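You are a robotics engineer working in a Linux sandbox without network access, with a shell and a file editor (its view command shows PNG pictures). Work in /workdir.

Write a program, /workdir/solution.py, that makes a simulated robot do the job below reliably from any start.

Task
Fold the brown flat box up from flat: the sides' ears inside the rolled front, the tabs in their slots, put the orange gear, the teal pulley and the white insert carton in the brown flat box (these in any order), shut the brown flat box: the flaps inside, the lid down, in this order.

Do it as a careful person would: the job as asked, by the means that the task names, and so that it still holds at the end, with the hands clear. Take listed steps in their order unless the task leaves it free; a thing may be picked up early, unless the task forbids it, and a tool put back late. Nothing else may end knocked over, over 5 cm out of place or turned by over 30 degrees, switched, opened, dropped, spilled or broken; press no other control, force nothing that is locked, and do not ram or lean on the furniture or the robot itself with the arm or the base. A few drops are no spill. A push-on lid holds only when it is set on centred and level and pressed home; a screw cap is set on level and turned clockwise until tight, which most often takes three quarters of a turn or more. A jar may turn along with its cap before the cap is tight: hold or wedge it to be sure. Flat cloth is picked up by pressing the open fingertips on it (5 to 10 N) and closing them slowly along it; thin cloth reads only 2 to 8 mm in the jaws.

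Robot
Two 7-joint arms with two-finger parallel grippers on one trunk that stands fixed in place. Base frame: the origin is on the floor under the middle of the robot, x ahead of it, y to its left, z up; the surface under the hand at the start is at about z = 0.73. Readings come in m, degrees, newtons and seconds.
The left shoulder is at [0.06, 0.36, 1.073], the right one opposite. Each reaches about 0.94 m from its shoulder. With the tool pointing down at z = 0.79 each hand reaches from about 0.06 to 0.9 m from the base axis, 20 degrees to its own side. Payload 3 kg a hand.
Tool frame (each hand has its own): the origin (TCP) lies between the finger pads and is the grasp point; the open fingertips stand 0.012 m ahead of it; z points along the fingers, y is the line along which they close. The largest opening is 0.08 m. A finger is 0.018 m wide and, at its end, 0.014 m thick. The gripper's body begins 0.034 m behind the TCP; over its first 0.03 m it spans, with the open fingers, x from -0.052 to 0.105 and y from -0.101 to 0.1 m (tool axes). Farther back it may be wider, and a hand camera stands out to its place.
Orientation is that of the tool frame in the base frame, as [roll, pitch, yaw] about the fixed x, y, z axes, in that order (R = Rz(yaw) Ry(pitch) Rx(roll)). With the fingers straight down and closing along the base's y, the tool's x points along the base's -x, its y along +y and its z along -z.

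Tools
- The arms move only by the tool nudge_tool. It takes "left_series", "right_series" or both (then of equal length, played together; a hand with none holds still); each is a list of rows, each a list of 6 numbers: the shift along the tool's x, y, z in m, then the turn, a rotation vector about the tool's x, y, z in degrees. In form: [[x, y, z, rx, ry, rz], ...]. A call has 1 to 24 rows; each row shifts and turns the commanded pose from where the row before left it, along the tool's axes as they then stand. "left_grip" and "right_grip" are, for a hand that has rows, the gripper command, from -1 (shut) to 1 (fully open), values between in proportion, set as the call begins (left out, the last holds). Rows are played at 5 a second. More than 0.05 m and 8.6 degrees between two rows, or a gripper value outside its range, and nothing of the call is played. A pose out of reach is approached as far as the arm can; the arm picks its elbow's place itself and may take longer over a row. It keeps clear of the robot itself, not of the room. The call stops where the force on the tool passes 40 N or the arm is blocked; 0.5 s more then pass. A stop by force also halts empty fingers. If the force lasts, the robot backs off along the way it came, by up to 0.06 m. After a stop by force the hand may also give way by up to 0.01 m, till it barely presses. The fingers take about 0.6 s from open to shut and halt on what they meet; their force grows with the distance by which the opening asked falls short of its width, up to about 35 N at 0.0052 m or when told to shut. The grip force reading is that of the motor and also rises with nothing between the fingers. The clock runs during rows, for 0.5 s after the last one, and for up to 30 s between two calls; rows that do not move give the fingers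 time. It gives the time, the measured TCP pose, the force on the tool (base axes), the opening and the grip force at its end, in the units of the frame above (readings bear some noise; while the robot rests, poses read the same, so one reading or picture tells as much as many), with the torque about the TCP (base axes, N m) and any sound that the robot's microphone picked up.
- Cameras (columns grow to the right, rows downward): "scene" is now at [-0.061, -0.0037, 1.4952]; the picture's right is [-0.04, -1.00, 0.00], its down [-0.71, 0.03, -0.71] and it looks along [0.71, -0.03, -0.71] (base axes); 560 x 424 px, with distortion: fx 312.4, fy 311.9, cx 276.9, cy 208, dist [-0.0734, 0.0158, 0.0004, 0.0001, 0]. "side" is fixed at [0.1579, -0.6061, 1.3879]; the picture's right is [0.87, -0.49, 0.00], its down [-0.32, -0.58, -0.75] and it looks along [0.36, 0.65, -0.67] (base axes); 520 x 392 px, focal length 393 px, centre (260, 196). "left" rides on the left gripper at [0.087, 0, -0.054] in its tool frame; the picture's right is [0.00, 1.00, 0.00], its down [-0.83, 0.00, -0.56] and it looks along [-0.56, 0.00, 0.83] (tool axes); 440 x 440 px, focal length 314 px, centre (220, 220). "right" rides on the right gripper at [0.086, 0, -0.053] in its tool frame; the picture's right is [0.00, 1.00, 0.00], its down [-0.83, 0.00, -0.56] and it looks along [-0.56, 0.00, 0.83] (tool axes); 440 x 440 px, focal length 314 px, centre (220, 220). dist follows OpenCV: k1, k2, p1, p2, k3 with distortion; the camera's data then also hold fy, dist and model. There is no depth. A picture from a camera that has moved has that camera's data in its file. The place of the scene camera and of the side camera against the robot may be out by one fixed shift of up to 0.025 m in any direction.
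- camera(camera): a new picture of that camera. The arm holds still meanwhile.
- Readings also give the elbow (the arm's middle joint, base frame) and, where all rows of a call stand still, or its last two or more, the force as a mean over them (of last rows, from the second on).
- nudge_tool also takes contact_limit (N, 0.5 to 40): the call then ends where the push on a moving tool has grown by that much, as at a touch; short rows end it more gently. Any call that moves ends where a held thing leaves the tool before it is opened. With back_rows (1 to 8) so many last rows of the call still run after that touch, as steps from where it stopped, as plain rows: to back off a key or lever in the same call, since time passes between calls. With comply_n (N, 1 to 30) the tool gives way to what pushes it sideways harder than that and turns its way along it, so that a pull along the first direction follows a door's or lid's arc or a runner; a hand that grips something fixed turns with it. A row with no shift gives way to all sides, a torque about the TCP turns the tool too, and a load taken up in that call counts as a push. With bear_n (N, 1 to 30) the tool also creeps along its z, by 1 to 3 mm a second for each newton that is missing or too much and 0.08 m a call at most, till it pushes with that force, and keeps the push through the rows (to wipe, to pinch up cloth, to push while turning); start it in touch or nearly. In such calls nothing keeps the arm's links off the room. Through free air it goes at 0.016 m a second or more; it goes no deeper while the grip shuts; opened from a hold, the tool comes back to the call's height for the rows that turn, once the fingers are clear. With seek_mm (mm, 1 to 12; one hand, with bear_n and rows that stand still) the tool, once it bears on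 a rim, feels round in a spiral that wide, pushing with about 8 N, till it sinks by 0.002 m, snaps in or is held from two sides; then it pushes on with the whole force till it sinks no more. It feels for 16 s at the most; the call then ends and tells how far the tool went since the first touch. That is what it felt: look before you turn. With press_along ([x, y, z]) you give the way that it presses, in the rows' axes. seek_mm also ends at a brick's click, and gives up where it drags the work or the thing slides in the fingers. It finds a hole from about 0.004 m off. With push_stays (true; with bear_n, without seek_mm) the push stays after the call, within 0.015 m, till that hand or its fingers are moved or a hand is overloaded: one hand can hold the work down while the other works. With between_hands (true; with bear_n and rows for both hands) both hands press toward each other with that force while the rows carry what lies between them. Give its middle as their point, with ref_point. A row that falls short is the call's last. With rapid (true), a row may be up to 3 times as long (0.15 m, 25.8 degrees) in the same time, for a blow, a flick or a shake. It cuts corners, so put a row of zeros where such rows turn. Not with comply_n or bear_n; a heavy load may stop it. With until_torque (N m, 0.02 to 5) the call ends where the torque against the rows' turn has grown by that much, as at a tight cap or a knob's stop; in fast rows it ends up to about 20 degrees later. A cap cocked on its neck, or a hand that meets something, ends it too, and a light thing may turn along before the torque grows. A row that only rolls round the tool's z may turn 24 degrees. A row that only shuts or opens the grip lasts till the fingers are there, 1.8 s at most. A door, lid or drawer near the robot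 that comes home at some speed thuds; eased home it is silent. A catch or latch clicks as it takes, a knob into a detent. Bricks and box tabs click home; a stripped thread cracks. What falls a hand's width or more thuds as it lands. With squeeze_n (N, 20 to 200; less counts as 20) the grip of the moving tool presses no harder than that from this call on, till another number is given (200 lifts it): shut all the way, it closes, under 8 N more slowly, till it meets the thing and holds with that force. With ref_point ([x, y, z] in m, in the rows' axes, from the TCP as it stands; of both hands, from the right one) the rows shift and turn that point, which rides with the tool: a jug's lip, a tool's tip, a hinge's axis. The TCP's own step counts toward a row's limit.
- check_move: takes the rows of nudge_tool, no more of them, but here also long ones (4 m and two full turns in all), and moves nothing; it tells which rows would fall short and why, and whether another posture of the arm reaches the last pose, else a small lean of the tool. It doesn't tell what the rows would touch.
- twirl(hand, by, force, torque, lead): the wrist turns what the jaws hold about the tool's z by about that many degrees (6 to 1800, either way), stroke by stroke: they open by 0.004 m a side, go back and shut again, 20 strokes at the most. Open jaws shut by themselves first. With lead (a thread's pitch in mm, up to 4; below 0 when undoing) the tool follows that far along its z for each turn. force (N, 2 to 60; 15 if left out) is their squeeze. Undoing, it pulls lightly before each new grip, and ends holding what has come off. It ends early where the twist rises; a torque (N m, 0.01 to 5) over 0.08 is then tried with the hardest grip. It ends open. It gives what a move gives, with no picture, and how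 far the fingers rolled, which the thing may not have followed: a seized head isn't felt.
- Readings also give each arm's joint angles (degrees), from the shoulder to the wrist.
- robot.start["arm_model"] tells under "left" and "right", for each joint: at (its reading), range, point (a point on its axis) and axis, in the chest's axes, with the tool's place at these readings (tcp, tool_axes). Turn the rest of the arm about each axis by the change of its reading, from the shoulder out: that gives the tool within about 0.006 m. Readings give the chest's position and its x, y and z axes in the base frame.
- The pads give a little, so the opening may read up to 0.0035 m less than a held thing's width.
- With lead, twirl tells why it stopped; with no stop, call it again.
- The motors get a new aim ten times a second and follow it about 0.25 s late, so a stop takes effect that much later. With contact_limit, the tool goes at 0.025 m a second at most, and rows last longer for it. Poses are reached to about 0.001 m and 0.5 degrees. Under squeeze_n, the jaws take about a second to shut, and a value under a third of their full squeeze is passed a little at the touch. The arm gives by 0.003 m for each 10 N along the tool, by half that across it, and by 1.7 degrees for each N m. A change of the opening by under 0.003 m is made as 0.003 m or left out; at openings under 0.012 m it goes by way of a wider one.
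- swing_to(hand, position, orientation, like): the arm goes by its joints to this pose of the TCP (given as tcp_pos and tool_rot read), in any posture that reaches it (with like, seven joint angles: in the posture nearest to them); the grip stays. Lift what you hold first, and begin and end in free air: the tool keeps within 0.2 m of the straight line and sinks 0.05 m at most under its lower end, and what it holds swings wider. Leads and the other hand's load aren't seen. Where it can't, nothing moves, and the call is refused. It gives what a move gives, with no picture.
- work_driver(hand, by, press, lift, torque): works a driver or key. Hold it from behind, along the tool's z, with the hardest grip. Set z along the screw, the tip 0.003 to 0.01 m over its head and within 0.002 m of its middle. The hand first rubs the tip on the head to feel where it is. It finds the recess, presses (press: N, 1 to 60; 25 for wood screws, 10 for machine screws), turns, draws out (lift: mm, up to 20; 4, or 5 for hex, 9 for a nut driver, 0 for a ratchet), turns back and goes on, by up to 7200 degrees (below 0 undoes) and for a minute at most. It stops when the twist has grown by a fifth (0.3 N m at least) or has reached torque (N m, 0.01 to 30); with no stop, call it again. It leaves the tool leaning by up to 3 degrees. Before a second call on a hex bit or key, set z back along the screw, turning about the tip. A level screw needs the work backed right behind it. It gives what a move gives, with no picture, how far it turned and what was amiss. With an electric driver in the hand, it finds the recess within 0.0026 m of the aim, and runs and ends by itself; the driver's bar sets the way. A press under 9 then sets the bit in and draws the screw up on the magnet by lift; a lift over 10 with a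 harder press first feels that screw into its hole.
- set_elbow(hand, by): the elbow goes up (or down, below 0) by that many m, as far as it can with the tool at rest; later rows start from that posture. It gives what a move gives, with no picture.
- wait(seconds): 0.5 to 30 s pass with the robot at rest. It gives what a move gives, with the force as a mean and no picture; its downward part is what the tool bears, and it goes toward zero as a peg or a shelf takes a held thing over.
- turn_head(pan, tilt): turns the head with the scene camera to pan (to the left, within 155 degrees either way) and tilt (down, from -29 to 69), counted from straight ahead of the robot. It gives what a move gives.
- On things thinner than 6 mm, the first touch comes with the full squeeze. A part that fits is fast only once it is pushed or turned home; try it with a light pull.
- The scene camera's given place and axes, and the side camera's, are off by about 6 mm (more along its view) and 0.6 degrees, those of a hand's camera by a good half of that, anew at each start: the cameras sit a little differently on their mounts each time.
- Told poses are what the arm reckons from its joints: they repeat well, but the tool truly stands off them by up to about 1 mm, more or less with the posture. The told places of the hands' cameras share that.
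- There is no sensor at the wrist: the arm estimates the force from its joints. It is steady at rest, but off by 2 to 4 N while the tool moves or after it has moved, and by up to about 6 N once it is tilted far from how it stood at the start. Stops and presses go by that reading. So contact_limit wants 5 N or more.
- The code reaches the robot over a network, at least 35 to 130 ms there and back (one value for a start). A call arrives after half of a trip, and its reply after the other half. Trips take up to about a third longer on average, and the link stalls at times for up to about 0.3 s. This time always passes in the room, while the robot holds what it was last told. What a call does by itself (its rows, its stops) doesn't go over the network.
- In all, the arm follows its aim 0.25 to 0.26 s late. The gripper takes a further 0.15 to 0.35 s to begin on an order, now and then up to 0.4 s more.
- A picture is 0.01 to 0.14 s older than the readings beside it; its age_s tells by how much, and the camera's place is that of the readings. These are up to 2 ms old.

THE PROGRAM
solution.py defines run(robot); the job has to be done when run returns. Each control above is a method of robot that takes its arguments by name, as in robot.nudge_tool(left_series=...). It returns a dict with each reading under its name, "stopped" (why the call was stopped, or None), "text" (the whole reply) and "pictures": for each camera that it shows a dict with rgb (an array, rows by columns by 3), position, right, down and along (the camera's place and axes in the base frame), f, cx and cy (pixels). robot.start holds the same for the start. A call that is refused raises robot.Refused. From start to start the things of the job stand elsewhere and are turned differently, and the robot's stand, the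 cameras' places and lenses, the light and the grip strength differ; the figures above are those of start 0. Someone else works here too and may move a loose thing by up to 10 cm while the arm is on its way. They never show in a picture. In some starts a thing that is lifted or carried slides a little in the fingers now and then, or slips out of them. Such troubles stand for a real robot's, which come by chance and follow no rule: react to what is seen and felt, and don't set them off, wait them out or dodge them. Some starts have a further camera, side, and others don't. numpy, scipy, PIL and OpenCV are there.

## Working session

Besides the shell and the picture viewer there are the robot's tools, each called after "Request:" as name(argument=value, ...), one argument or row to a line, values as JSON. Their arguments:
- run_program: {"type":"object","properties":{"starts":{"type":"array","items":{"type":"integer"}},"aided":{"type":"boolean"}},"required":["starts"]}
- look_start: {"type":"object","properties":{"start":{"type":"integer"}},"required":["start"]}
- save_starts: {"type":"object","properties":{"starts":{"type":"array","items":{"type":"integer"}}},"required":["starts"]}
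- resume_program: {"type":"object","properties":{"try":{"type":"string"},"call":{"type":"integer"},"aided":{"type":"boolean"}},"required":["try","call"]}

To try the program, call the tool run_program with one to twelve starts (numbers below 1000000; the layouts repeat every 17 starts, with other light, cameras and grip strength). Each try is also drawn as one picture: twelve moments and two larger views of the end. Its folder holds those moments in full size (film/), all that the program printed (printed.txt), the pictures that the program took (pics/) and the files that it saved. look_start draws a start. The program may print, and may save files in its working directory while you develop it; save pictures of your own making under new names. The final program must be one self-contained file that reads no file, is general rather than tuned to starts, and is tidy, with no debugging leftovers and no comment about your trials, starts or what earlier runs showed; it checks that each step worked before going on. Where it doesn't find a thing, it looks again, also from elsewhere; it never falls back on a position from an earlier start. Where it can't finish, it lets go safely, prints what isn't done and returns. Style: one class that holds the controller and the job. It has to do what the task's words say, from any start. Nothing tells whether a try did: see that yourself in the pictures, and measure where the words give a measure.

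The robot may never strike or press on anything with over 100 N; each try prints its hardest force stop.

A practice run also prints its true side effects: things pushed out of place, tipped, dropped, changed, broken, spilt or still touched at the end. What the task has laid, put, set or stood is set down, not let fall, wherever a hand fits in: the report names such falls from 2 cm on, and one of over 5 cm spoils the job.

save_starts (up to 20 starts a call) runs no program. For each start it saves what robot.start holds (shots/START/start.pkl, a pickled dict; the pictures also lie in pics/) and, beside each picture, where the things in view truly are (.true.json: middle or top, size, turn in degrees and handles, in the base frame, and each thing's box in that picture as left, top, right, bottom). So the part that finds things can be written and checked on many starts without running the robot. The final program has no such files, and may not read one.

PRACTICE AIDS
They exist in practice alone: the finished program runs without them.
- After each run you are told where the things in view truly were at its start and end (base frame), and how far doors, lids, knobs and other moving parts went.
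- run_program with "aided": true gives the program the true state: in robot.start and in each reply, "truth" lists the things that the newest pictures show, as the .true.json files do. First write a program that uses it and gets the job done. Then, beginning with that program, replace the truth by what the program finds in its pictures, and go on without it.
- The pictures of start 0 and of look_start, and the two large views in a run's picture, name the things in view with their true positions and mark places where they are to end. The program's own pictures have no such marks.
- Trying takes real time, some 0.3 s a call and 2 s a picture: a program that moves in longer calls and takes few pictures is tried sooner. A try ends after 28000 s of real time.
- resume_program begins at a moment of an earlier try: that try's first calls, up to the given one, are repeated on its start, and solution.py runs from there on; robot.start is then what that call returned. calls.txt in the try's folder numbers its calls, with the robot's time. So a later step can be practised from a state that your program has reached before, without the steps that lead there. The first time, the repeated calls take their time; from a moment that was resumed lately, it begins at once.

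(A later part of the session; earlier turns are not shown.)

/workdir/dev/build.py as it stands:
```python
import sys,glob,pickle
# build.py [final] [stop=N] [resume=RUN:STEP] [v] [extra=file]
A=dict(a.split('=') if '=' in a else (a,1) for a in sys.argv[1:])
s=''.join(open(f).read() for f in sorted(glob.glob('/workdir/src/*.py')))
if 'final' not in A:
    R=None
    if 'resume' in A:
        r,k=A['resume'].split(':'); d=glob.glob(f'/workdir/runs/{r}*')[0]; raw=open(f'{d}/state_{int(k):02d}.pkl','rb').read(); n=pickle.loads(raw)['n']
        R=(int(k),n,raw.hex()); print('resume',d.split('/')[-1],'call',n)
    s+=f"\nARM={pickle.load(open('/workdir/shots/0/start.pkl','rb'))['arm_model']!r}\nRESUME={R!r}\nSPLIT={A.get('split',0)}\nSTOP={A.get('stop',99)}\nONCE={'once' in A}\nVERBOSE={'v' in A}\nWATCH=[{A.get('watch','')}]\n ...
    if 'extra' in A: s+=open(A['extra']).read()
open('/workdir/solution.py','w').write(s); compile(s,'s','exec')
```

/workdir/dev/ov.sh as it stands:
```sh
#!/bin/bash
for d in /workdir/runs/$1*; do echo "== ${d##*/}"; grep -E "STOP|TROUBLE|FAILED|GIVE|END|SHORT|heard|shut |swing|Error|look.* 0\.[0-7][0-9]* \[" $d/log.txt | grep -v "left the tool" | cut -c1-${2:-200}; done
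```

Request:
run_program(
  starts=[104,105,107,108,109,111],
  aided=true,
)

```text
start 104: the program ran to its end; ended at 947 s after 520 calls; force stops 2, the hardest at 40 N; side effects: none; picture: runs/070_start104/film.png
truly, at the start (base frame, m): brown flat box middle [0.66, -0.072, 0.731], turned -168.0 degrees; orange gear middle [0.536, 0.185, 0.741], turned 68.0 degrees; brown flat box inside top [0.661, -0.074, 0.733], turned -168.0 degrees; teal pulley middle [0.641, 0.248, 0.74], turned 120.0 degrees; white insert carton middle [0.786, 0.248, 0.74], turned -97.0 degrees; brown flat box right side middle [0.551, -0.095, 0.731], turned to 0.0 degrees (shut 90.0, open 0.0); brown flat box right back ear middle [0.574, -0.204, 0.731], turned to 0.0 degrees (shut 90.0, open 0.0); brown flat box right front ear middle [0.528, 0.015, 0.731], turned to -0.0 degrees (shut 90.0, open 0.0); brown flat box inner wall middle [0.626, 0.094, 0.731], turned to -0.0 degrees (shut 90.0, open 0.0); brown flat box back wall middle [0.683, -0.182, 0.731], turned to -0.0 degrees (shut 90.0, open 0.0); brown flat box wall top middle [0.631, 0.066, 0.731], turned to -0.0 degrees (shut 90.0, open 0.0); brown flat box front wall middle [0.637, 0.038, 0.731], turned to -0.0 degrees (shut 90.0, open 0.0); brown flat box right lid wing middle [0.606, -0.311, 0.731], turned to 0.0 degrees (shut 90.0, open 0.0); brown flat box lid middle [0.705, -0.286, 0.731], turned to 0.0 degrees (shut 90.0, open 0.0); brown flat box left side middle [0.77, -0.049, 0.731], turned to 0.0 degrees (shut 90.0, open 0.0); brown flat box left back ear middle [0.793, -0.158, 0.731], turned to 0.0 degrees (shut 90.0, open 0.0)
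truly, at the end (base frame, m): brown flat box middle [0.625, -0.014, 0.731], turned -180.0 degrees; orange gear middle [0.597, -0.047, 0.744], turned 102.0 degrees; brown flat box inside top [0.625, -0.015, 0.733], turned -180.0 degrees; teal pulley middle [0.66, -0.046, 0.743], turned 149.0 degrees; white insert carton middle [0.623, 0.012, 0.743], turned -90.0 degrees; brown flat box lid middle [0.625, -0.021, 0.781], turned to 93.0 degrees (shut 90.0, open 0.0); brown flat box right lid wing middle [0.544, -0.018, 0.762], turned to 92.4 degrees (shut 90.0, open 0.0); brown flat box right side middle [0.538, -0.014, 0.757], turned to 89.4 degrees (shut 90.0, open 0.0); brown flat box wall top middle [0.625, 0.07, 0.783], turned to 79.8 degrees (shut 90.0, open 0.0); brown flat box right back ear middle [0.567, -0.097, 0.757], turned to 89.4 degrees (shut 90.0, open 0.0); brown flat box back wall middle [0.626, -0.101, 0.757], turned to 87.7 degrees (shut 90.0, open 0.0); brown flat box right front ear middle [0.567, 0.07, 0.757], turned to 89.6 degrees (shut 90.0, open 0.0); brown flat box lid flap middle [0.625, 0.062, 0.759], turned to 86.8 degrees (shut 90.0, open 0.0); brown flat box inner wall middle [0.625, 0.066, 0.759], turned to 99.3 degrees (shut 90.0, open 0.0); brown flat box front wall middle [0.625, 0.073, 0.757], turned to 89.5 degrees (shut 90.0, open 0.0); brown flat box left lid wing middle [0.707, -0.017, 0.762], turned to 90.9 degrees (shut 90.0, open 0.0)
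truly, parts that move: brown flat box right side turns from 90 (shut) to 0 (open) degrees: 0 at the start, 0 to 140.4 on the way, 89.4 at the end; brown flat box right back ear turns from 90 (shut) to 0 (open) degrees: 0 at the start, -9.2 to 145.7 on the way, 89.4 at the end; brown flat box right front ear turns from 90 (shut) to 0 (open) degrees: -0 at the start, -8.9 to 145.7 on the way, 89.6 at the end; brown flat box inner wall turns from 90 (shut) to 0 (open) degrees: -0 at the start, -0 to 122.8 on the way, 99.3 at the end; brown flat box back wall turns from 90 (shut) to 0 (open) degrees: -0 at the start, -1 to 90.5 on the way, 87.7 at the end; brown flat box wall top turns from 90 (shut) to 0 (open) degrees: -0 at the start, -0.1 to 81 on the way, 79.8 at the end; brown flat box front wall turns from 90 (shut) to 0 (open) degrees: -0 at the start, -0.6 to 92.3 on the way, 89.5 at the end; brown flat box right lid wing turns from 90 (shut) to 0 (open) degrees: 0 at the start, 0 to 156.4 on the way, 92.4 at the end
Trouble: stopped in row 5 (left hand): the force on the tool passed its limit at 40 N (the readings are from after the stop); the commanded pose is now the measured one
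Trouble: stopped in row 4 (right hand): the force on the tool passed its limit at 40 N (the readings are from after the stop); the commanded pose is now the measured one

start 105: the program ran to its end; ended at 923 s after 491 calls; force stops 0; side effects: none; picture: runs/070_start105/film.png
truly, at the start (base frame, m): brown flat box middle [0.608, -0.079, 0.731], turned 143.0 degrees; orange gear middle [0.515, 0.188, 0.741], turned -88.0 degrees; brown flat box inside top [0.607, -0.08, 0.733], turned 143.0 degrees; teal pulley middle [0.63, 0.188, 0.74], turned 60.0 degrees; white insert carton middle [0.724, 0.17, 0.74], turned -111.0 degrees; brown flat box left back ear middle [0.63, -0.236, 0.731], turned to 0.0 degrees (shut 90.0, open 0.0); brown flat box left lid wing middle [0.556, -0.318, 0.731], turned to 0.0 degrees (shut 90.0, open 0.0); brown flat box back wall middle [0.541, -0.169, 0.731], turned to -0.0 degrees (shut 90.0, open 0.0); brown flat box left side middle [0.698, -0.146, 0.731], turned to -0.0 degrees (shut 90.0, open 0.0); brown flat box lid middle [0.476, -0.254, 0.731], turned to -0.0 degrees (shut 90.0, open 0.0); brown flat box lid flap middle [0.415, -0.336, 0.731], turned to 0.0 degrees (shut 90.0, open 0.0); brown flat box right back ear middle [0.452, -0.101, 0.731], turned to 0.0 degrees (shut 90.0, open 0.0); brown flat box left front ear middle [0.765, -0.057, 0.731], turned to -0.0 degrees (shut 90.0, open 0.0); brown flat box right lid wing middle [0.393, -0.196, 0.731], turned to 0.0 degrees (shut 90.0, open 0.0); brown flat box right side middle [0.519, -0.012, 0.731], turned to 0.0 degrees (shut 90.0, open 0.0); brown flat box front wall middle [0.676, 0.011, 0.731], turned to -0.0 degrees (shut 90.0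, open 0.0)
truly, at the end (base frame, m): brown flat box middle [0.614, -0.036, 0.731], turned 180.0 degrees; orange gear middle [0.581, -0.065, 0.744], turned -59.0 degrees; brown flat box inside top [0.614, -0.038, 0.733], turned 180.0 degrees; teal pulley middle [0.647, -0.066, 0.743], turned 89.0 degrees; white insert carton middle [0.613, -0.008, 0.743], turned -179.0 degrees; brown flat box lid middle [0.614, -0.043, 0.781], turned to 93.6 degrees (shut 90.0, open 0.0); brown flat box right lid wing middle [0.533, -0.041, 0.761], turned to 92.0 degrees (shut 90.0, open 0.0); brown flat box right side middle [0.527, -0.036, 0.757], turned to 89.5 degrees (shut 90.0, open 0.0); brown flat box wall top middle [0.614, 0.047, 0.783], turned to 80.5 degrees (shut 90.0, open 0.0); brown flat box right back ear middle [0.556, -0.12, 0.757], turned to 89.4 degrees (shut 90.0, open 0.0); brown flat box back wall middle [0.614, -0.124, 0.757], turned to 87.6 degrees (shut 90.0, open 0.0); brown flat box right front ear middle [0.557, 0.047, 0.757], turned to 89.6 degrees (shut 90.0, open 0.0); brown flat box lid flap middle [0.614, 0.039, 0.758], turned to 86.1 degrees (shut 90.0, open 0.0); brown flat box inner wall middle [0.614, 0.043, 0.758], turned to 98.6 degrees (shut 90.0, open 0.0); brown flat box front wall middle [0.614, 0.05, 0.757], turned to 89.5 degrees (shut 90.0, open 0.0); brown flat box left back ear middle [0.672, -0.12, 0.757], turned to 89.6 degrees (shut 90.0, open 0.0)
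truly, parts that move: brown flat box left back ear turns from 90 (shut) to 0 (open) degrees: 0 at the start, -8.6 to 146.3 on the way, 89.6 at the end; brown flat box left lid wing turns from 90 (shut) to 0 (open) degrees: 0 at the start, 0 to 156.4 on the way, 92.3 at the end; brown flat box back wall turns from 90 (shut) to 0 (open) degrees: -0 at the start, -0.3 to 90.5 on the way, 87.6 at the end; brown flat box left side turns from 90 (shut) to 0 (open) degrees: -0 at the start, -0 to 140.2 on the way, 89.5 at the end; brown flat box lid turns from 90 (shut) to 0 (open) degrees: -0 at the start, -0 to 93.6 on the way, 93.6 at the end; brown flat box lid flap turns from 90 (shut) to 0 (open) degrees: 0 at the start, 0 to 113.4 on the way, 86.1 at the end; brown flat box right back ear turns from 90 (shut) to 0 (open) degrees: 0 at the start, -8.3 to 146.2 on the way, 89.4 at the end; brown flat box left front ear turns from 90 (shut) to 0 (open) degrees: -0 at the start, -8.3 to 143.7 on the way, 89.6 at the end

start 107: the program ran to its end; ended at 860 s after 445 calls; force stops 0; side effects: none; picture: runs/070_start107/film.png
truly, at the start (base frame, m): brown flat box middle [0.599, -0.142, 0.731], turned -156.0 degrees; orange gear middle [0.517, 0.166, 0.741], turned 112.0 degrees; brown flat box inside top [0.599, -0.144, 0.733], turned -156.0 degrees; teal pulley middle [0.665, 0.156, 0.74], turned 117.0 degrees; white insert carton middle [0.743, 0.131, 0.74], turned 18.0 degrees; brown flat box inner wall middle [0.53, 0.013, 0.731], turned to -0.0 degrees (shut 90.0, open 0.0); brown flat box back wall middle [0.644, -0.245, 0.731], turned to -0.0 degrees (shut 90.0, open 0.0); brown flat box wall top middle [0.541, -0.013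, 0.731], turned to -0.0 degrees (shut 90.0, open 0.0); brown flat box right back ear middle [0.542, -0.29, 0.731], turned to 0.0 degrees (shut 90.0, open 0.0); brown flat box left back ear middle [0.746, -0.199, 0.731], turned to 0.0 degrees (shut 90.0, open 0.0); brown flat box right side middle [0.496, -0.188, 0.731], turned to 0.0 degrees (shut 90.0, open 0.0); brown flat box front wall middle [0.553, -0.039, 0.731], turned to -0.0 degrees (shut 90.0, open 0.0); brown flat box lid middle [0.688, -0.342, 0.731], turned to 0.0 degrees (shut 90.0, open 0.0); brown flat box left side middle [0.701, -0.097, 0.731], turned to 0.0 degrees (shut 90.0, open 0.0); brown flat box left front ear middle [0.655, 0.006, 0.731], turned to -0.0 degrees (shut 90.0, open 0.0); brown flat box right lid wing middle [0.596, -0.387, 0.731], turned to 0.0 degrees (shut 90.0, open 0.0)
truly, at the end (base frame, m): brown flat box middle [0.615, -0.037, 0.731], turned 180.0 degrees; orange gear middle [0.581, -0.065, 0.744], turned 143.0 degrees; brown flat box inside top [0.615, -0.038, 0.733], turned 180.0 degrees; teal pulley middle [0.648, -0.066, 0.743], turned 147.0 degrees; white insert carton middle [0.615, -0.009, 0.743], turned -90.0 degrees; brown flat box lid middle [0.615, -0.044, 0.78], turned to 94.4 degrees (shut 90.0, open 0.0); brown flat box right lid wing middle [0.534, -0.041, 0.76], turned to 91.5 degrees (shut 90.0, open 0.0); brown flat box right side middle [0.528, -0.036, 0.757], turned to 89.6 degrees (shut 90.0, open 0.0); brown flat box wall top middle [0.616, 0.047, 0.783], turned to 80.0 degrees (shut 90.0, open 0.0); brown flat box right back ear middle [0.556, -0.12, 0.757], turned to 89.5 degrees (shut 90.0, open 0.0); brown flat box back wall middle [0.614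, -0.124, 0.757], turned to 87.7 degrees (shut 90.0, open 0.0); brown flat box right front ear middle [0.558, 0.047, 0.757], turned to 89.6 degrees (shut 90.0, open 0.0); brown flat box inner wall middle [0.616, 0.043, 0.759], turned to 99.0 degrees (shut 90.0, open 0.0); brown flat box lid flap middle [0.616, 0.038, 0.756], turned to 85.4 degrees (shut 90.0, open 0.0); brown flat box front wall middle [0.616, 0.05, 0.757], turned to 89.5 degrees (shut 90.0, open 0.0); brown flat box left back ear middle [0.673, -0.121, 0.757], turned to 89.7 degrees (shut 90.0, open 0.0)
truly, parts that move: brown flat box inner wall turns from 90 (shut) to 0 (open) degrees: -0 at the start, -0 to 124.4 on the way, 99 at the end; brown flat box back wall turns from 90 (shut) to 0 (open) degrees: -0 at the start, -2.5 to 90.5 on the way, 87.7 at the end; brown flat box wall top turns from 90 (shut) to 0 (open) degrees: -0 at the start, -0.1 to 81 on the way, 80 at the end; brown flat box right back ear turns from 90 (shut) to 0 (open) degrees: 0 at the start, -7.8 to 145.3 on the way, 89.5 at the end; brown flat box left back ear turns from 90 (shut) to 0 (open) degrees: 0 at the start, -7.1 to 145.8 on the way, 89.7 at the end; brown flat box right side turns from 90 (shut) to 0 (open) degrees: 0 at the start, 0 to 139.8 on the way, 89.6 at the end; brown flat box front wall turns from 90 (shut) to 0 (open) degrees: -0 at the start, -0.7 to 92 on the way, 89.5 at the end; brown flat box lid turns from 90 (shut) to 0 (open) degrees: 0 at the start, 0 to 94.4 on the way, 94.4 at the end

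start 108: the program ran to its end; ended at 876 s after 477 calls; force stops 0; side effects: none; picture: runs/070_start108/film.png
truly, at the start (base frame, m): brown flat box middle [0.647, -0.183, 0.731], turned -177.0 degrees; orange gear middle [0.542, 0.127, 0.741], turned 90.0 degrees; brown flat box inside top [0.647, -0.184, 0.733], turned -177.0 degrees; teal pulley middle [0.628, 0.136, 0.74], turned -109.0 degrees; white insert carton middle [0.789, 0.105, 0.74], turned -115.0 degrees; brown flat box right back ear middle [0.541, -0.3, 0.731], turned to 0.0 degrees (shut 90.0, open 0.0); brown flat box back wall middle [0.653, -0.295, 0.731], turned to -0.0 degrees (shut 90.0, open 0.0); brown flat box right lid wing middle [0.557, -0.41, 0.731], turned to 0.0 degrees (shut 90.0, open 0.0); brown flat box lid middle [0.658, -0.402, 0.731], turned to 0.0 degrees (shut 90.0, open 0.0); brown flat box inner wall middle [0.639, -0.013, 0.731], turned to -0.0 degrees (shut 90.0, open 0.0); brown flat box right side middle [0.535, -0.188, 0.731], turned to 0.0 degrees (shut 90.0, open 0.0); brown flat box right front ear middle [0.53, -0.076, 0.731], turned to -0.0 degrees (shut 90.0, open 0.0); brown flat box wall top middle [0.64, -0.042, 0.731], turned to -0.0 degrees (shut 90.0, open 0.0); brown flat box left lid wing middle [0.76, -0.4, 0.731], turned to 0.0 degrees (shut 90.0, open 0.0); brown flat box lid flap middle [0.663, -0.504, 0.731], turned to 0.0 degrees (shut 90.0, open 0.0); brown flat box left back ear middle [0.765, -0.289, 0.731], turned to 0.0 degrees (shut 90.0, open 0.0)
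truly, at the end (base frame, m): brown flat box middle [0.617, -0.034, 0.731], turned 180.0 degrees; orange gear middle [0.585, -0.062, 0.744], turned 120.0 degrees; brown flat box inside top [0.617, -0.035, 0.733], turned 180.0 degrees; teal pulley middle [0.651, -0.061, 0.743], turned -69.0 degrees; white insert carton middle [0.618, -0.005, 0.743], turned 180.0 degrees; brown flat box lid middle [0.617, -0.041, 0.782], turned to 92.7 degrees (shut 90.0, open 0.0); brown flat box right lid wing middle [0.535, -0.037, 0.762], turned to 92.1 degrees (shut 90.0, open 0.0); brown flat box right side middle [0.53, -0.033, 0.757], turned to 89.6 degrees (shut 90.0, open 0.0); brown flat box wall top middle [0.617, 0.05, 0.783], turned to 79.8 degrees (shut 90.0, open 0.0); brown flat box right back ear middle [0.558, -0.117, 0.757], turned to 89.4 degrees (shut 90.0, open 0.0); brown flat box back wall middle [0.616, -0.121, 0.757], turned to 87.5 degrees (shut 90.0, open 0.0); brown flat box right front ear middle [0.56, 0.05, 0.757], turned to 89.6 degrees (shut 90.0, open 0.0); brown flat box lid flap middle [0.617, 0.042, 0.761], turned to 87.0 degrees (shut 90.0, open 0.0); brown flat box inner wall middle [0.617, 0.046, 0.759], turned to 99.2 degrees (shut 90.0, open 0.0); brown flat box front wall middle [0.617, 0.053, 0.757], turned to 89.5 degrees (shut 90.0, open 0.0); brown flat box left lid wing middle [0.698, -0.038, 0.762], turned to 91.7 degrees (shut 90.0, open 0.0)
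truly, parts that move: brown flat box right back ear turns from 90 (shut) to 0 (open) degrees: 0 at the start, -8.9 to 145.6 on the way, 89.4 at the end; brown flat box back wall turns from 90 (shut) to 0 (open) degrees: -0 at the start, -1 to 90.5 on the way, 87.5 at the end; brown flat box right lid wing turns from 90 (shut) to 0 (open) degrees: 0 at the start, 0 to 155.9 on the way, 92.1 at the end; brown flat box lid turns from 90 (shut) to 0 (open) degrees: 0 at the start, 0 to 92.7 on the way, 92.7 at the end; brown flat box inner wall turns from 90 (shut) to 0 (open) degrees: -0 at the start, -0 to 122.7 on the way, 99.2 at the end; brown flat box right side turns from 90 (shut) to 0 (open) degrees: 0 at the start, 0 to 140.3 on the way, 89.6 at the end; brown flat box right front ear turns from 90 (shut) to 0 (open) degrees: -0 at the start, -8.7 to 145.9 on the way, 89.6 at the end; brown flat box wall top turns from 90 (shut) to 0 (open) degrees: -0 at the start, -0.3 to 80.9 on the way, 79.8 at the end

start 109: the program ran to its end; ended at 857 s after 445 calls; force stops 0; side effects: none; picture: runs/070_start109/film.png
truly, at the start (base frame, m): brown flat box middle [0.592, -0.191, 0.731], turned -171.0 degrees; orange gear middle [0.518, 0.074, 0.741], turned 60.0 degrees; brown flat box inside top [0.592, -0.193, 0.733], turned -171.0 degrees; teal pulley middle [0.607, 0.064, 0.74], turned 90.0 degrees; white insert carton middle [0.715, 0.048, 0.74], turned -54.0 degrees; brown flat box back wall middle [0.611, -0.302, 0.731], turned to -0.0 degrees (shut 90.0, open 0.0); brown flat box right back ear middle [0.5, -0.32, 0.731], turned to 0.0 degrees (shut 90.0, open 0.0); brown flat box lid middle [0.628, -0.408, 0.731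], turned to 0.0 degrees (shut 90.0, open 0.0); brown flat box right lid wing middle [0.528, -0.428, 0.731], turned to 0.0 degrees (shut 90.0, open 0.0); brown flat box left back ear middle [0.721, -0.283, 0.731], turned to 0.0 degrees (shut 90.0, open 0.0); brown flat box right side middle [0.481, -0.21, 0.731], turned to 0.0 degrees (shut 90.0, open 0.0); brown flat box left lid wing middle [0.729, -0.394, 0.731], turned to 0.0 degrees (shut 90.0, open 0.0); brown flat box inner wall middle [0.564, -0.024, 0.731], turned to -0.0 degrees (shut 90.0, open 0.0); brown flat box left side middle [0.703, -0.173, 0.731], turned to 0.0 degrees (shut 90.0, open 0.0); brown flat box wall top middle [0.569, -0.052, 0.731], turned to -0.0 degrees (shut 90.0, open 0.0); brown flat box lid flap middle [0.645, -0.509, 0.731], turned to 0.0 degrees (shut 90.0, open 0.0)
truly, at the end (base frame, m): brown flat box middle [0.561, -0.088, 0.731], turned -180.0 degrees; orange gear middle [0.53, -0.115, 0.744], turned 110.0 degrees; brown flat box inside top [0.561, -0.09, 0.733], turned -180.0 degrees; teal pulley middle [0.594, -0.115, 0.743], turned 150.0 degrees; white insert carton middle [0.563, -0.061, 0.743], turned -179.0 degrees; brown flat box lid middle [0.561, -0.095, 0.782], turned to 93.1 degrees (shut 90.0, open 0.0); brown flat box right lid wing middle [0.48, -0.092, 0.762], turned to 92.7 degrees (shut 90.0, open 0.0); brown flat box right side middle [0.474, -0.088, 0.757], turned to 89.7 degrees (shut 90.0, open 0.0); brown flat box wall top middle [0.56, -0.005, 0.783], turned to 79.5 degrees (shut 90.0, open 0.0); brown flat box right back ear middle [0.503, -0.172, 0.757], turned to 89.4 degrees (shut 90.0, open 0.0); brown flat box back wall middle [0.561, -0.176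, 0.757], turned to 87.6 degrees (shut 90.0, open 0.0); brown flat box right front ear middle [0.503, -0.005, 0.757], turned to 89.6 degrees (shut 90.0, open 0.0); brown flat box lid flap middle [0.56, -0.013, 0.76], turned to 86.7 degrees (shut 90.0, open 0.0); brown flat box inner wall middle [0.56, -0.008, 0.759], turned to 99.6 degrees (shut 90.0, open 0.0); brown flat box front wall middle [0.56, -0.001, 0.757], turned to 89.5 degrees (shut 90.0, open 0.0); brown flat box left back ear middle [0.619, -0.171, 0.757], turned to 89.7 degrees (shut 90.0, open 0.0)
truly, parts that move: brown flat box back wall turns from 90 (shut) to 0 (open) degrees: -0 at the start, -1.3 to 90.5 on the way, 87.6 at the end; brown flat box right back ear turns from 90 (shut) to 0 (open) degrees: 0 at the start, -13.5 to 146.4 on the way, 89.4 at the end; brown flat box lid turns from 90 (shut) to 0 (open) degrees: 0 at the start, -0.6 to 93.1 on the way, 93.1 at the end; brown flat box right lid wing turns from 90 (shut) to 0 (open) degrees: 0 at the start, 0 to 157 on the way, 92.7 at the end; brown flat box left back ear turns from 90 (shut) to 0 (open) degrees: 0 at the start, -5.3 to 145.5 on the way, 89.7 at the end; brown flat box right side turns from 90 (shut) to 0 (open) degrees: 0 at the start, 0 to 142.5 on the way, 89.7 at the end; brown flat box left lid wing turns from 90 (shut) to 0 (open) degrees: 0 at the start, 0 to 153.3 on the way, 90.3 at the end; brown flat box inner wall turns from 90 (shut) to 0 (open) degrees: -0 at the start, -0 to 122.7 on the way, 99.6 at the end

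start 111: the program ran to its end; ended at 858 s after 451 calls; force stops 0; side effects: none; picture: runs/070_start111/film.png
truly, at the start (base frame, m): brown flat box middle [0.688, -0.049, 0.731], turned 168.0 degrees; orange gear middle [0.528, 0.203, 0.741], turned 144.0 degrees; brown flat box inside top [0.687, -0.051, 0.733], turned 168.0 degrees; teal pulley middle [0.614, 0.225, 0.74], turned 53.0 degrees; white insert carton middle [0.718, 0.227, 0.74], turned -106.0 degrees; brown flat box back wall middle [0.663, -0.159, 0.731], turned to -0.0 degrees (shut 90.0, open 0.0); brown flat box right back ear middle [0.554, -0.134, 0.731], turned to 0.0 degrees (shut 90.0, open 0.0); brown flat box lid middle [0.64, -0.263, 0.731], turned to 0.0 degrees (shut 90.0, open 0.0); brown flat box right lid wing middle [0.54, -0.244, 0.731], turned to 0.0 degrees (shut 90.0, open 0.0); brown flat box right side middle [0.578, -0.025, 0.731], turned to 0.0 degrees (shut 90.0, open 0.0); brown flat box left back ear middle [0.773, -0.182, 0.731], turned to 0.0 degrees (shut 90.0, open 0.0); brown flat box left lid wing middle [0.739, -0.288, 0.731], turned to 0.0 degrees (shut 90.0, open 0.0); brown flat box left side middle [0.797, -0.073, 0.731], turned to 0.0 degrees (shut 90.0, open 0.0); brown flat box lid flap middle [0.618, -0.363, 0.731], turned to 0.0 degrees (shut 90.0, open 0.0); brown flat box front wall middle [0.712, 0.061, 0.731], turned to -0.0 degrees (shut 90.0, open 0.0); brown flat box right front ear middle [0.603, 0.085, 0.731], turned to -0.0 degrees (shut 90.0, open 0.0)
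truly, at the end (base frame, m): brown flat box middle [0.625, -0.022, 0.731], turned -180.0 degrees; orange gear middle [0.592, -0.049, 0.744], turned 175.0 degrees; brown flat box inside top [0.625, -0.023, 0.733], turned -180.0 degrees; teal pulley middle [0.659, -0.05, 0.743], turned 82.0 degrees; white insert carton middle [0.625, 0.005, 0.743], turned -90.0 degrees; brown flat box lid middle [0.625, -0.029, 0.78], turned to 94.2 degrees (shut 90.0, open 0.0); brown flat box right lid wing middle [0.543, -0.026, 0.76], turned to 91.5 degrees (shut 90.0, open 0.0); brown flat box right side middle [0.538, -0.022, 0.757], turned to 89.8 degrees (shut 90.0, open 0.0); brown flat box wall top middle [0.625, 0.062, 0.783], turned to 79.5 degrees (shut 90.0, open 0.0); brown flat box right back ear middle [0.567, -0.105, 0.757], turned to 89.5 degrees (shut 90.0, open 0.0); brown flat box back wall middle [0.625, -0.109, 0.757], turned to 87.7 degrees (shut 90.0, open 0.0); brown flat box right front ear middle [0.567, 0.062, 0.757], turned to 89.6 degrees (shut 90.0, open 0.0); brown flat box inner wall middle [0.625, 0.058, 0.759], turned to 99.6 degrees (shut 90.0, open 0.0); brown flat box lid flap middle [0.625, 0.054, 0.756], turned to 85.6 degrees (shut 90.0, open 0.0); brown flat box front wall middle [0.625, 0.065, 0.757], turned to 89.5 degrees (shut 90.0, open 0.0); brown flat box left back ear middle [0.683, -0.105, 0.757], turned to 89.7 degrees (shut 90.0, open 0.0)
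truly, parts that move: brown flat box back wall turns from 90 (shut) to 0 (open) degrees: -0 at the start, -1.8 to 90.5 on the way, 87.7 at the end; brown flat box right back ear turns from 90 (shut) to 0 (open) degrees: 0 at the start, -7.6 to 145.2 on the way, 89.5 at the end; brown flat box lid turns from 90 (shut) to 0 (open) degrees: 0 at the start, -0.6 to 94.2 on the way, 94.2 at the end; brown flat box right lid wing turns from 90 (shut) to 0 (open) degrees: 0 at the start, 0 to 154.8 on the way, 91.5 at the end; brown flat box right side turns from 90 (shut) to 0 (open) degrees: 0 at the start, 0 to 139.7 on the way, 89.8 at the end; brown flat box left back ear turns from 90 (shut) to 0 (open) degrees: 0 at the start, -6.9 to 145.2 on the way, 89.7 at the end; brown flat box left lid wing turns from 90 (shut) to 0 (open) degrees: 0 at the start, 0 to 156.5 on the way, 92.2 at the end; brown flat box left side turns from 90 (shut) to 0 (open) degrees: 0 at the start, 0 to 139.4 on the way, 89.6 at the end
```

```bash
cd /workdir; dev/ov.sh 070 230; python3 dev/clr.py 070 6 | tail -20
```

```text
== 070_start104
   swing 2 l False [-78  33  82 119 -38  62  22] [-0.7, -16.8, -5.0, 149.8, -1.7, 47.1, -4.6] 0.0s [-149.3    0.    -9.7   -0.2    0.1    0.2] [0.2 0.2 0.5] [0.2 0.2 0.5]
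   FAILED 28
   STOP 65 stopped in row 5 (left hand): the force on the tool passed its limit at 40 N (the readings are from after the  [23.3 22.6  8.3] [-1.1  1.   4.9] [-95.1 -32.6   5.1] [-0.1 -0.6  2.7]
   TROUBLE 65 stopped in row 5 (left hand): the force on the tool passed its limit at 40 N (th
   look 118 r 0.35 0.75 [662.6 -69.9  -0.4] err [0.6 1.1 0.6] ns -1/51
   heard 282 click, click
   STOP 478 stopped in row 4 (right hand): the force on the tool passed its limit at 40 N (the readings are from after the [ -0.5 128.1  82.9] [ 0.3  2.1 -0.3] [  3.1 -51.7  74.2] [-0.5 -0.3  3.9]
   TROUBLE 478 stopped in row 4 (right hand): the force on the tool passed its limit at 40 N (t
   shut 93.0
END 520 t 947 err [ 1.  -1.1  0.8] LI 91/93 nw 92/92 ns 90/89 RI 84/80 nbe 86/89 BA 88/88 nfe 90/90 FL 85/87 iw 96/99 FR 90/90 fw 92/91
== 070_start105
   heard 230 click, click
   look 244 r 0.77 0.77 [617.1 -98.2  -2.1] err [-0.9 -0.2 -0.1] 
   FAILED 405
   FAILED 423
   shut 93.6
END 491 t 923 err [-0.4 -1.6 -0. ] LI 91/94 nw 91/92 ns 90/90 RI 84/80 nbe 86/89 BA 88/88 nfe 90/90 FL 85/86 iw 96/99 FR 90/90 fbe 86/90
== 070_start107
   heard 233 click, click
   look 238 l 0.78 0.78 [ 624.8 -124.3   -2.3] err [ 1.8  1.7 -0.3] RI 84/80
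   shut 94.4
END 445 t 860 err [ 0.4  1.2 -0.7] LI 91/94 nw 92/92 ns 90/90 RI 84/80 nbe 86/90 BA 88/88 nfe 90/90 iw 96/99 FL 85/85 FR 90/90 fbe 86/90
== 070_start108
   FAILED 199
   heard 248 click, click
   look 260 r 0.74 0.74 [ 613.3 -148.8   -1.2] err [1.3 0.2 0.8] RI 84/80
   FAILED 409
   shut 92.7
END 477 t 876 err [-0.3 -0.1  0.1] LI 90/93 nw 92/92 ns 90/90 RI 84/80 nbe 86/89 BA 88/88 nfe 90/90 FL 85/87 iw 96/99 FR 90/90 fw 93/92
== 070_start109
   heard 235 click, click
   shut 93.1
END 445 t 857 err [-0.1 -0.8  1. ] LI 90/93 nw 92/93 ns 90/90 RI 84/80 nbe 86/89 BA 88/88 nfe 90/90 FL 85/87 iw 96/100 FR 90/90 fbe 86/90
== 070_start111
   FAILED 69
   heard 240 click, click
   look 252 r 0.79 0.79 [661.1 -66.6  -2.3] err [-0.9  1.4 -0.3] RI 84/80
   shut 94.2
END 451 t 857 err [-1.3  0.5  0. ] LI 91/94 nw 90/92 ns 90/90 RI 84/80 nbe 86/90 BA 88/88 nfe 90/90 iw 96/100 FL 85/86 FR 90/90 fbe 86/90
070_start104 21:2 hand-hand@443
070_start105 21:2 hand-hand@401
070_start107 21:3 hand-hand@391
070_start108 21:3 hand-hand@400
070_start109 11:5 hand-hand@204 21:2 hand-hand@394
070_start111 21:3 hand-hand@398
```

```bash
cd /workdir && echo 104; sed -n 1,22p runs/070_start104/log.txt | cut -c1-210; grep -A14 "^23 " runs/070_start104/log.txt | cut -c1-260; echo 105; grep -A14 "^21 " runs/070_start105/log.txt | cut -c1-200; echo 108; grep -A9 "^11 " runs/070_start108/log.txt | cut -c1-200;  grep -A8 "^21 " runs/070_start108/log.txt | cut -c1-200; echo 111; grep -B6 -A6 "FAILED" runs/070_start111/log.txt | cut -c1-200
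```

```text
104
0 the cameras calibrated call 0 t 0
   swing 2 l False [-78  33  82 119 -38  62  22] [-0.7, -16.8, -5.0, 149.8, -1.7, 47.1, -4.6] 0.0s [-149.3    0.    -9.7   -0.2    0.1    0.2] [0.2 0.2 0.5] [0.2 0.2 0.5]
   cal [95.6 97.  99.4 99.5 68.  98.4 96.7] table 729.7 err [0.4 0.5 0.1] 
   FAILED 28
   cal [94.1 97.3 99.1 99.5 88.5 98.7 97.4] table 729.8 err [-0.6  0.1  0.1] 
1 the three things found call 49 t 96
   spot 51 oran [531. 183.   0.] 0.14 [-5. -2.] (68.0, 0, 0.73)
   spot 51 teal [631. 244.   0.] 0.21 [-10.  -4.] (120.0, 0, 0.73)
   spot 51 whit [783. 246.  18.] 0.19 [-3. -2.] (-97.0, 0, 0.73)
2 the blank brought within reach call 51 t 102
   plan [660.4 -71.9  12.1] -> [650. -70.   0.] edge 448
   look 59 r 0.99 [660.7 -71.1  12.1] err [-0.3  0.9  0.1] 
   STOP 65 stopped in row 5 (left hand): the force on the tool passed its limit at 40 N (the readings are from after the  [23.3 22.6  8.3] [-1.1  1.   4.9] [-95.1 -32.6   5.1] [-0.1 -0.6  2.7]
   TROUBLE 65 stopped in row 5 (left hand): the force on the tool passed its limit at 40 N (th
   plan [662.4 -69.9  12.8] -> [650. -70.   0.] edge 448
   look 85 r 0.99 [663.7 -69.3  12.6] err [0.7 0.7 0.6] 
   look 104 r 0.96 [664.8 -68.   13.7] err [-0.2  0.   0.7] ns 33/29
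   look 118 r 0.35 0.75 [662.6 -69.9  -0.4] err [0.6 1.1 0.6] ns -1/51
   plan [662.6 -69.9  -0.4] -> None edge 448
3 the near side raised call 119 t 215
   look 126 r 1.0 [662.1 -69.7  -0.5] err [0.1 1.3 0.5] ns 50/51
4 the far side raised call 126 t 226
23 the flaps inside and the lid down call 471 t 826
   STOP 478 stopped in row 4 (right hand): the force on the tool passed its limit at 40 N (the readings are from after the [ -0.5 128.1  82.9] [ 0.3  2.1 -0.3] [  3.1 -51.7  74.2] [-0.5 -0.3  3.9]
   TROUBLE 478 stopped in row 4 (right hand): the force on the tool passed its limit at 40 N (t
   plan [626.4 -20.7  -1.2] -> None edge 448
   look 491 r 0.92 [625.6 -21.1  -0.1] err [ 0.6 -4.1 -0.1] RI 84/80
   look 517 r 0.91 [626.  -15.1   0.8] err [ 1.  -1.1  0.8] LI 91/93 RI 84/80
   shut 93.0
END 520 t 947 err [ 1.  -1.1  0.8] LI 91/93 nw 92/92 ns 90/89 RI 84/80 nbe 86/89 BA 88/88 nfe 90/90 FL 85/87 iw 96/99 FR 90/90 fw 92/91
105
21 the front flap bent call 378 t 689
   look 388 r 1.0 [616.3 -45.5  -0.5] err [ 0.3 -0.5 -0.5] 
   look 405 r 1.0 [615.8 -46.   -0.5] err [-0.2 -1.  -0.5] FL 0/0
   FAILED 405
   look 408 r 1.0 [615.9 -46.1  -0.4] err [-0.1 -1.1 -0.4] FL 0/0
   look 423 r 1.0 [616.9 -46.   -0.6] err [ 0.9 -1.  -0.6] FL 1/0
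   FAILED 423
   look 426 r 0.99 [616.1 -46.1  -0.5] err [ 0.1 -1.1 -0.5] FL 1/0
   look 441 r 1.0 [616.7 -45.5  -0.6] err [ 0.7 -0.5 -0.6] FL 21/20
   look 449 r 0.97 [616.  -44.6  -0.5] err [-0.   0.4 -0.5] FL 57/59
22 the lid raised call 449 t 816
   look 453 r 0.98 [613.5 -43.7  -0.4] err [-0.5  0.3 -0.4] 
23 the flaps inside and the lid down call 464 t 850
   look 488 r 0.92 [613.6 -37.6  -0. ] err [-0.4 -1.6 -0. ] LI 91/94 fbe 86/90
   shut 93.6
108
11 the front raised call 167 t 330
   look 183 l 1.0 [ 613.4 -150.    -1.3] err [-0.6 -1.  -0.3] 
   look 199 l 1.0 [ 614.4 -150.1   -1.5] err [ 0.4 -0.1  0.5] 
   FAILED 199
   look 202 l 1.0 [ 614.3 -150.1   -1.5] err [ 0.3 -0.1  0.5] 
   look 217 l 1.0 [ 614.2 -150.4   -1.5] err [ 0.2 -0.4  0.5] iw 23/18
   look 224 l 0.96 [ 614.8 -150.4   -1.4] err [ 0.8 -0.4  0.6] iw 37/30 RI 0/7 FR 31/31
12 the front rolled over and its tabs in their slots call 224 t 422
   look 232 l 1.0 [ 613.1 -150.2   -1.4] err [-0.9 -1.2  0.6] iw 37/30 RI 0/7
   heard 248 click, click
21 the front flap bent call 382 t 680
   look 393 r 1.0 [616.4 -45.2  -0.4] err [-0.6 -0.2  0.6] RI 84/80
   look 409 r 1.0 [616.5 -45.3  -0.4] err [-0.5  0.7  0.6] FL 1/1 RI 84/80
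   FAILED 409
   look 412 r 0.99 [616.5 -45.6  -0.4] err [-0.5  0.4  0.6] FL 2/1 RI 84/80
   look 427 r 1.0 [617.  -45.2  -0.4] err [-0.   0.8  0.6] FL 21/21 RI 84/80
   look 435 r 0.97 [616.4 -43.9  -0.4] err [-0.6  2.1  0.6] FL 55/58 RI 84/80
22 the lid raised call 435 t 769
   look 439 r 0.99 [615.5 -41.7  -0.4] err [-0.5  2.3  0.6] RI 84/80
111
   spot 30 whit [720. 236. 170.] 0.16 [2. 9.] (-106.0, 0, 0.73)
2 the blank brought within reach call 30 t 59
   plan [687.3 -47.8 -12.5] -> [650. -70.   0.] edge 450
   look 38 l 0.99 [686.9 -47.5 -12.7] err [-1.1  1.5  0.3] 
   look 54 l 0.99 [687.3 -48.6 -13.2] err [-0.7  1.4 -0.2] ns 32/29
   look 68 l 0.35 0.99 [669.6 -71.   -1.6] err [-1.4  1.  -0.6] ns 51/51
   FAILED 69
   plan [669.6 -71.   -1.6] -> [650. -70.   0.] edge 450
   look 82 l 0.36 0.99 [666.  -67.6  -1.8] err [-1.   1.4  0.2] ns 51/51
3 the near side raised call 83 t 162
4 the far side raised call 83 t 162
   look 91 r 0.99 [666.1 -66.5  -1.7] err [-0.9  2.5  0.3] 
   look 107 r 0.98 [665.2 -67.4  -2.4] err [-0.8  1.6 -0.4] fs 28/29
```

```bash
cd /workdir && sed -n 470,482p runs/070_start104/calls.txt | cut -c1-260; echo; sed -n 386,442p runs/070_start105/calls.txt | cut -c1-150 | head -24
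```

```text
470 825.7 s nudge_tool
471 831.1 s nudge_tool
472 837.0 s nudge_tool
473 840.8 s nudge_tool
474 842.3 s nudge_tool
475 843.7 s nudge_tool
476 845.6 s nudge_tool
477 847.1 s nudge_tool
478 848.3 s nudge_tool
479 849.1 s nudge_tool
480 851.0 s nudge_tool
481 851.8 s nudge_tool
482 852.5 s nudge_tool

386 698.3 s nudge_tool
387 699.3 s nudge_tool
388 699.5 s camera
389 702.7 s nudge_tool
390 703.7 s nudge_tool
391 704.9 s nudge_tool
392 706.3 s nudge_tool
393 707.1 s nudge_tool
394 707.9 s nudge_tool
395 709.3 s nudge_tool
396 714.7 s nudge_tool
397 715.7 s nudge_tool
398 716.7 s nudge_tool
399 718.1 s nudge_tool
400 719.3 s nudge_tool
401 725.5 s nudge_tool
402 726.7 s nudge_tool
403 727.7 s nudge_tool
404 730.7 s nudge_tool
405 730.8 s camera
406 731.9 s nudge_tool
407 732.9 s nudge_tool
408 733.0 s camera
409 736.3 s nudge_tool
```

View /workdir/runs/070_start104/film.png

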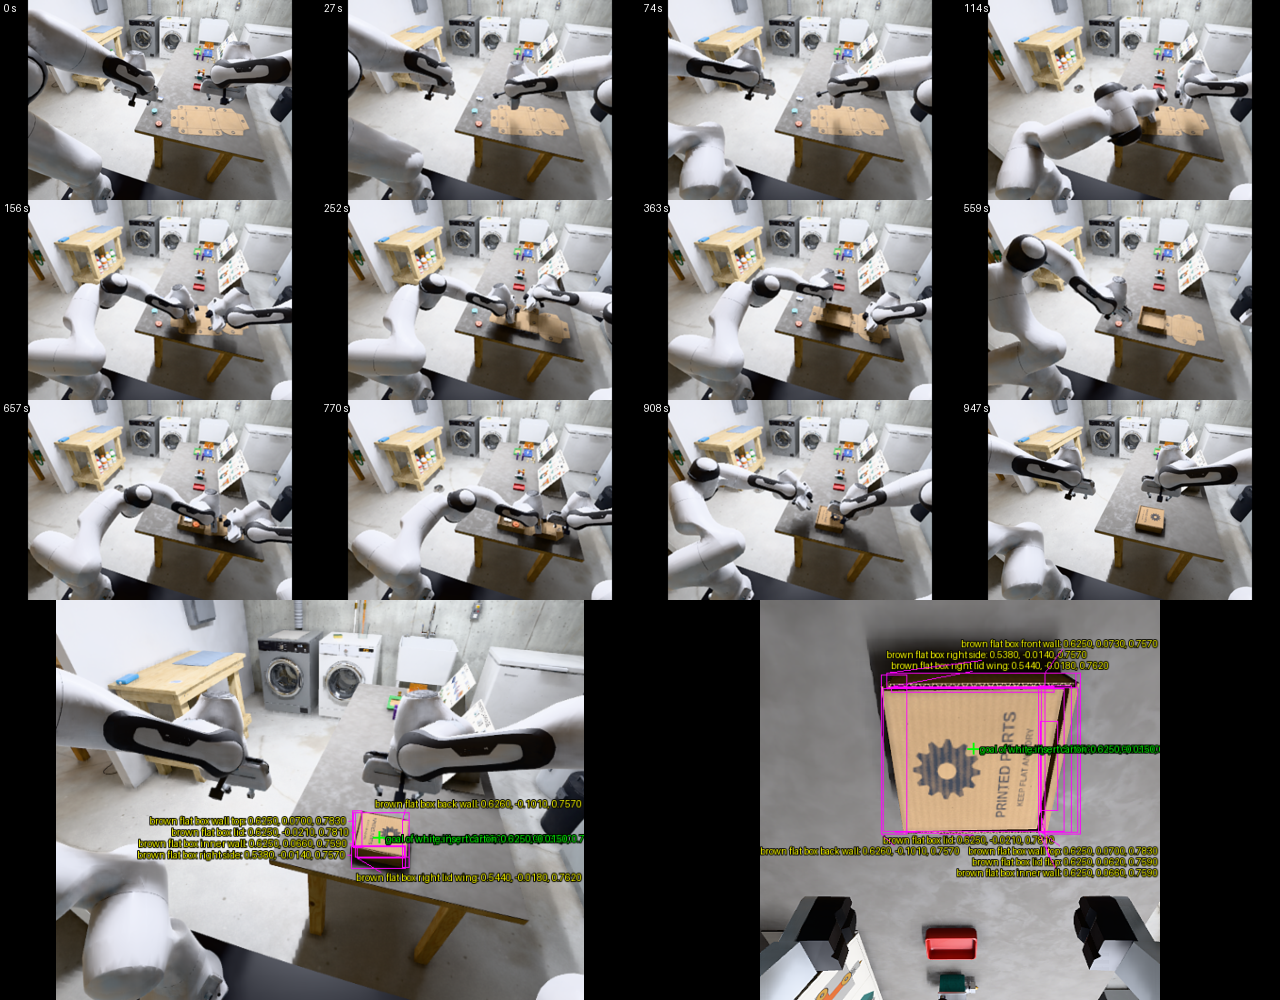

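```bash
cd /workdir && for s in 104 105 107 108 109 111; do echo $s; grep -A12 "^19 " runs/070_start$s/log.txt | grep -E "look" | cut -c1-110; grep -A2 "^22 " runs/070_start$s/log.txt | grep look | cut -c1-110; done; python3 dev/build.py resume=070_start104:23 watch=23 split=6 once
```

```text
104
   look 364 r 0.99 [625.4 -29.3   0.1] err [ 0.4 -0.3  0.1] RI 84/80
   look 381 r 1.0 [623.8 -28.4   0.9] err [-0.2 -0.4 -0.1] nw 32/29 RI 84/80
   look 389 r 0.97 [623.1 -28.7   1.1] err [-0.9 -0.7  0.1] nw 94/93 RI 84/80
   look 391 r 0.99 [623.1 -28.5   0.9] err [-0.9 -0.5 -0.1] RI 84/80
   look 409 r 1.0 [623.8 -28.2   0.5] err [-1.2 -0.2  0.5] fw 29/30 RI 84/80
   look 417 r 0.95 [624.3 -28.2   0.3] err [-0.7 -0.2  0.3] fw 92/92 RI 84/80
   look 428 r 1.0 [625.  -27.9   0.2] err [-0.  -0.9  0.2] RI 84/80
   look 447 r 1.0 [624.1 -27.1   0.3] err [-0.9 -0.1  0.3] FL 21/21 RI 84/80
   look 455 r 0.97 [624.1 -25.8   0.3] err [-0.9  1.2  0.3] FL 55/58 RI 84/80
   look 459 r 0.96 [623.4 -25.8   0.2] err [-0.6  0.2  0.2] RI 84/80
105
   look 324 r 1.0 [615.1 -46.6  -0. ] err [ 0.1 -0.6 -0. ] 
   look 341 r 1.0 [614.8 -46.4   0.3] err [-0.2 -0.4  0.3] nw 32/29
   look 349 r 1.0 [615.1 -46.6   0.3] err [ 0.1 -0.6  0.3] nw 92/92
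   look 351 r 0.99 [615.1 -46.7   0.3] err [ 0.1 -0.7  0.3] 
   look 370 r 1.0 [615.8 -47.1  -0.5] err [-0.2 -1.1 -0.5] fw 32/31
   look 378 r 1.0 [616.4 -47.3  -0.6] err [ 0.4 -1.3 -0.6] fw 94/93
   look 388 r 1.0 [616.3 -45.5  -0.5] err [ 0.3 -0.5 -0.5] 
   look 405 r 1.0 [615.8 -46.   -0.5] err [-0.2 -1.  -0.5] FL 0/0
   look 408 r 1.0 [615.9 -46.1  -0.4] err [-0.1 -1.1 -0.4] FL 0/0
   look 453 r 0.98 [613.5 -43.7  -0.4] err [-0.5  0.3 -0.4] 
107
   look 316 r 1.0 [616.7 -46.5  -0.5] err [ 0.7  0.5 -0.5] RI 84/80
   look 333 r 1.0 [615.7 -46.1   0.1] err [ 0.7 -0.1  0.1] nw 31/29 RI 84/80
   look 341 r 0.99 [615.9 -46.    0.1] err [0.9 0.  0.1] nw 92/92 RI 84/80
   look 343 r 0.98 [615.5 -45.9   0.1] err [0.5 0.1 0.1] RI 84/80
   look 360 r 0.99 [616.4 -46.6  -0.7] err [ 0.4  0.4 -0.7] fw 35/30 RI 84/80
   look 368 r 0.98 [616.6 -47.1  -0.8] err [ 0.6 -0.1 -0.8] fw 94/92 RI 84/80
   look 378 r 1.0 [616.6 -43.1  -0.7] err [ 0.6  0.9 -0.7] RI 84/80
   look 395 r 0.99 [616.1 -43.1  -0.6] err [ 0.1  0.9 -0.6] FL 20/21 RI 84/80
   look 403 r 0.96 [616.5 -42.1  -0.6] err [ 0.5  1.9 -0.6] FL 56/58 RI 84/80
   look 407 r 0.98 [614.9 -42.2  -0.8] err [-0.1  0.8  0.2] RI 84/80
108
   look 329 r 1.0 [616.  -47.2   0. ] err [-1.  -0.2  0. ] RI 84/80
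   look 346 r 1.0 [615.  -46.3   0.7] err [-1.   0.7  0.7] nw 32/30 RI 84/80
   look 354 r 1.0 [615.1 -46.7   0.6] err [-0.9  0.3  0.6] nw 92/93 RI 84/80
   look 356 r 1.0 [615.  -46.6   0.6] err [-1.   0.4  0.6] RI 84/80
   look 374 r 0.99 [616.6 -47.3  -0.4] err [-0.4 -0.3  0.6] fw 32/30 RI 84/80
   look 382 r 1.0 [616.7 -47.4  -0.4] err [-0.3 -0.4  0.6] fw 93/92 RI 84/80
   look 393 r 1.0 [616.4 -45.2  -0.4] err [-0.6 -0.2  0.6] RI 84/80
   look 409 r 1.0 [616.5 -45.3  -0.4] err [-0.5  0.7  0.6] FL 1/1 RI 84/80
   look 412 r 0.99 [616.5 -45.6  -0.4] err [-0.5  0.4  0.6] FL 2/1 RI 84/80
   look 439 r 0.99 [615.5 -41.7  -0.4] err [-0.5  2.3  0.6] RI 84/80
109
   look 317 r 1.0 [ 559.6 -100.5    0.2] err [-0.4 -0.5  1.2] RI 84/80
   look 334 r 0.98 [559.5 -99.3   1.2] err [-0.5  0.7  1.2] nw 35/29 RI 84/80
   look 342 r 1.0 [559.6 -99.4   1.1] err [-0.4  0.6  1.1] nw 93/93 RI 84/80
   look 344 r 1.0 [559.2 -99.7   1.1] err [-0.8  0.3  1.1] RI 84/80
   look 361 r 1.0 [ 560.7 -100.     0.2] err [-1.3  0.   1.2] fw 29/29 RI 84/80
   look 369 r 1.0 [ 561.1 -100.4    0.1] err [-0.9 -0.4  1.1] fw 92/91 RI 84/80
   look 380 r 1.0 [560.3 -97.4   0.2] err [-0.7  0.6  1.2] RI 84/80
   look 398 r 1.0 [560.2 -97.3   0.2] err [-0.8  0.7  1.2] FL 20/21 RI 84/80
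   look 406 r 0.97 [560.  -95.7   0.2] err [-1.   2.3  1.2] FL 56/59 RI 84/80
   look 410 r 0.98 [560.3 -95.4   0.2] err [0.3 0.6 1.2] RI 84/80
111
   look 322 r 1.0 [624.  -30.1   0.4] err [-1.   0.9  0.4] RI 84/80
   look 339 r 1.0 [623.4 -30.1   1.1] err [-1.6  0.9  0.1] nw 33/29 RI 84/80
   look 347 r 1.0 [623.4 -29.8   1. ] err [-1.6  1.2  0. ] nw 91/92 RI 84/80
   look 349 r 1.0 [623.5 -30.    1. ] err [-1.5  1.   0. ] RI 84/80
   look 365 r 1.0 [623.2 -30.6   0.2] err [-1.8  1.4  0.2] fw 29/30 RI 84/80
   look 373 r 0.98 [623.9 -30.2   0.1] err [-1.1  1.8  0.1] fw 94/93 RI 84/80
   look 384 r 1.0 [623.6 -29.4   0. ] err [-1.4  1.6  0. ] RI 84/80
   look 402 r 1.0 [623.3 -29.5   0.2] err [-1.7  1.5  0.2] FL 22/22 RI 84/80
   look 410 r 0.96 [622.3 -27.1   0.3] err [-2.7  3.9  0.3] FL 56/58 RI 84/80
   look 414 r 1.0 [621.8 -28.    0.1] err [-2.2  2.   0.1] RI 84/80
resume 070_start104 call 471
```

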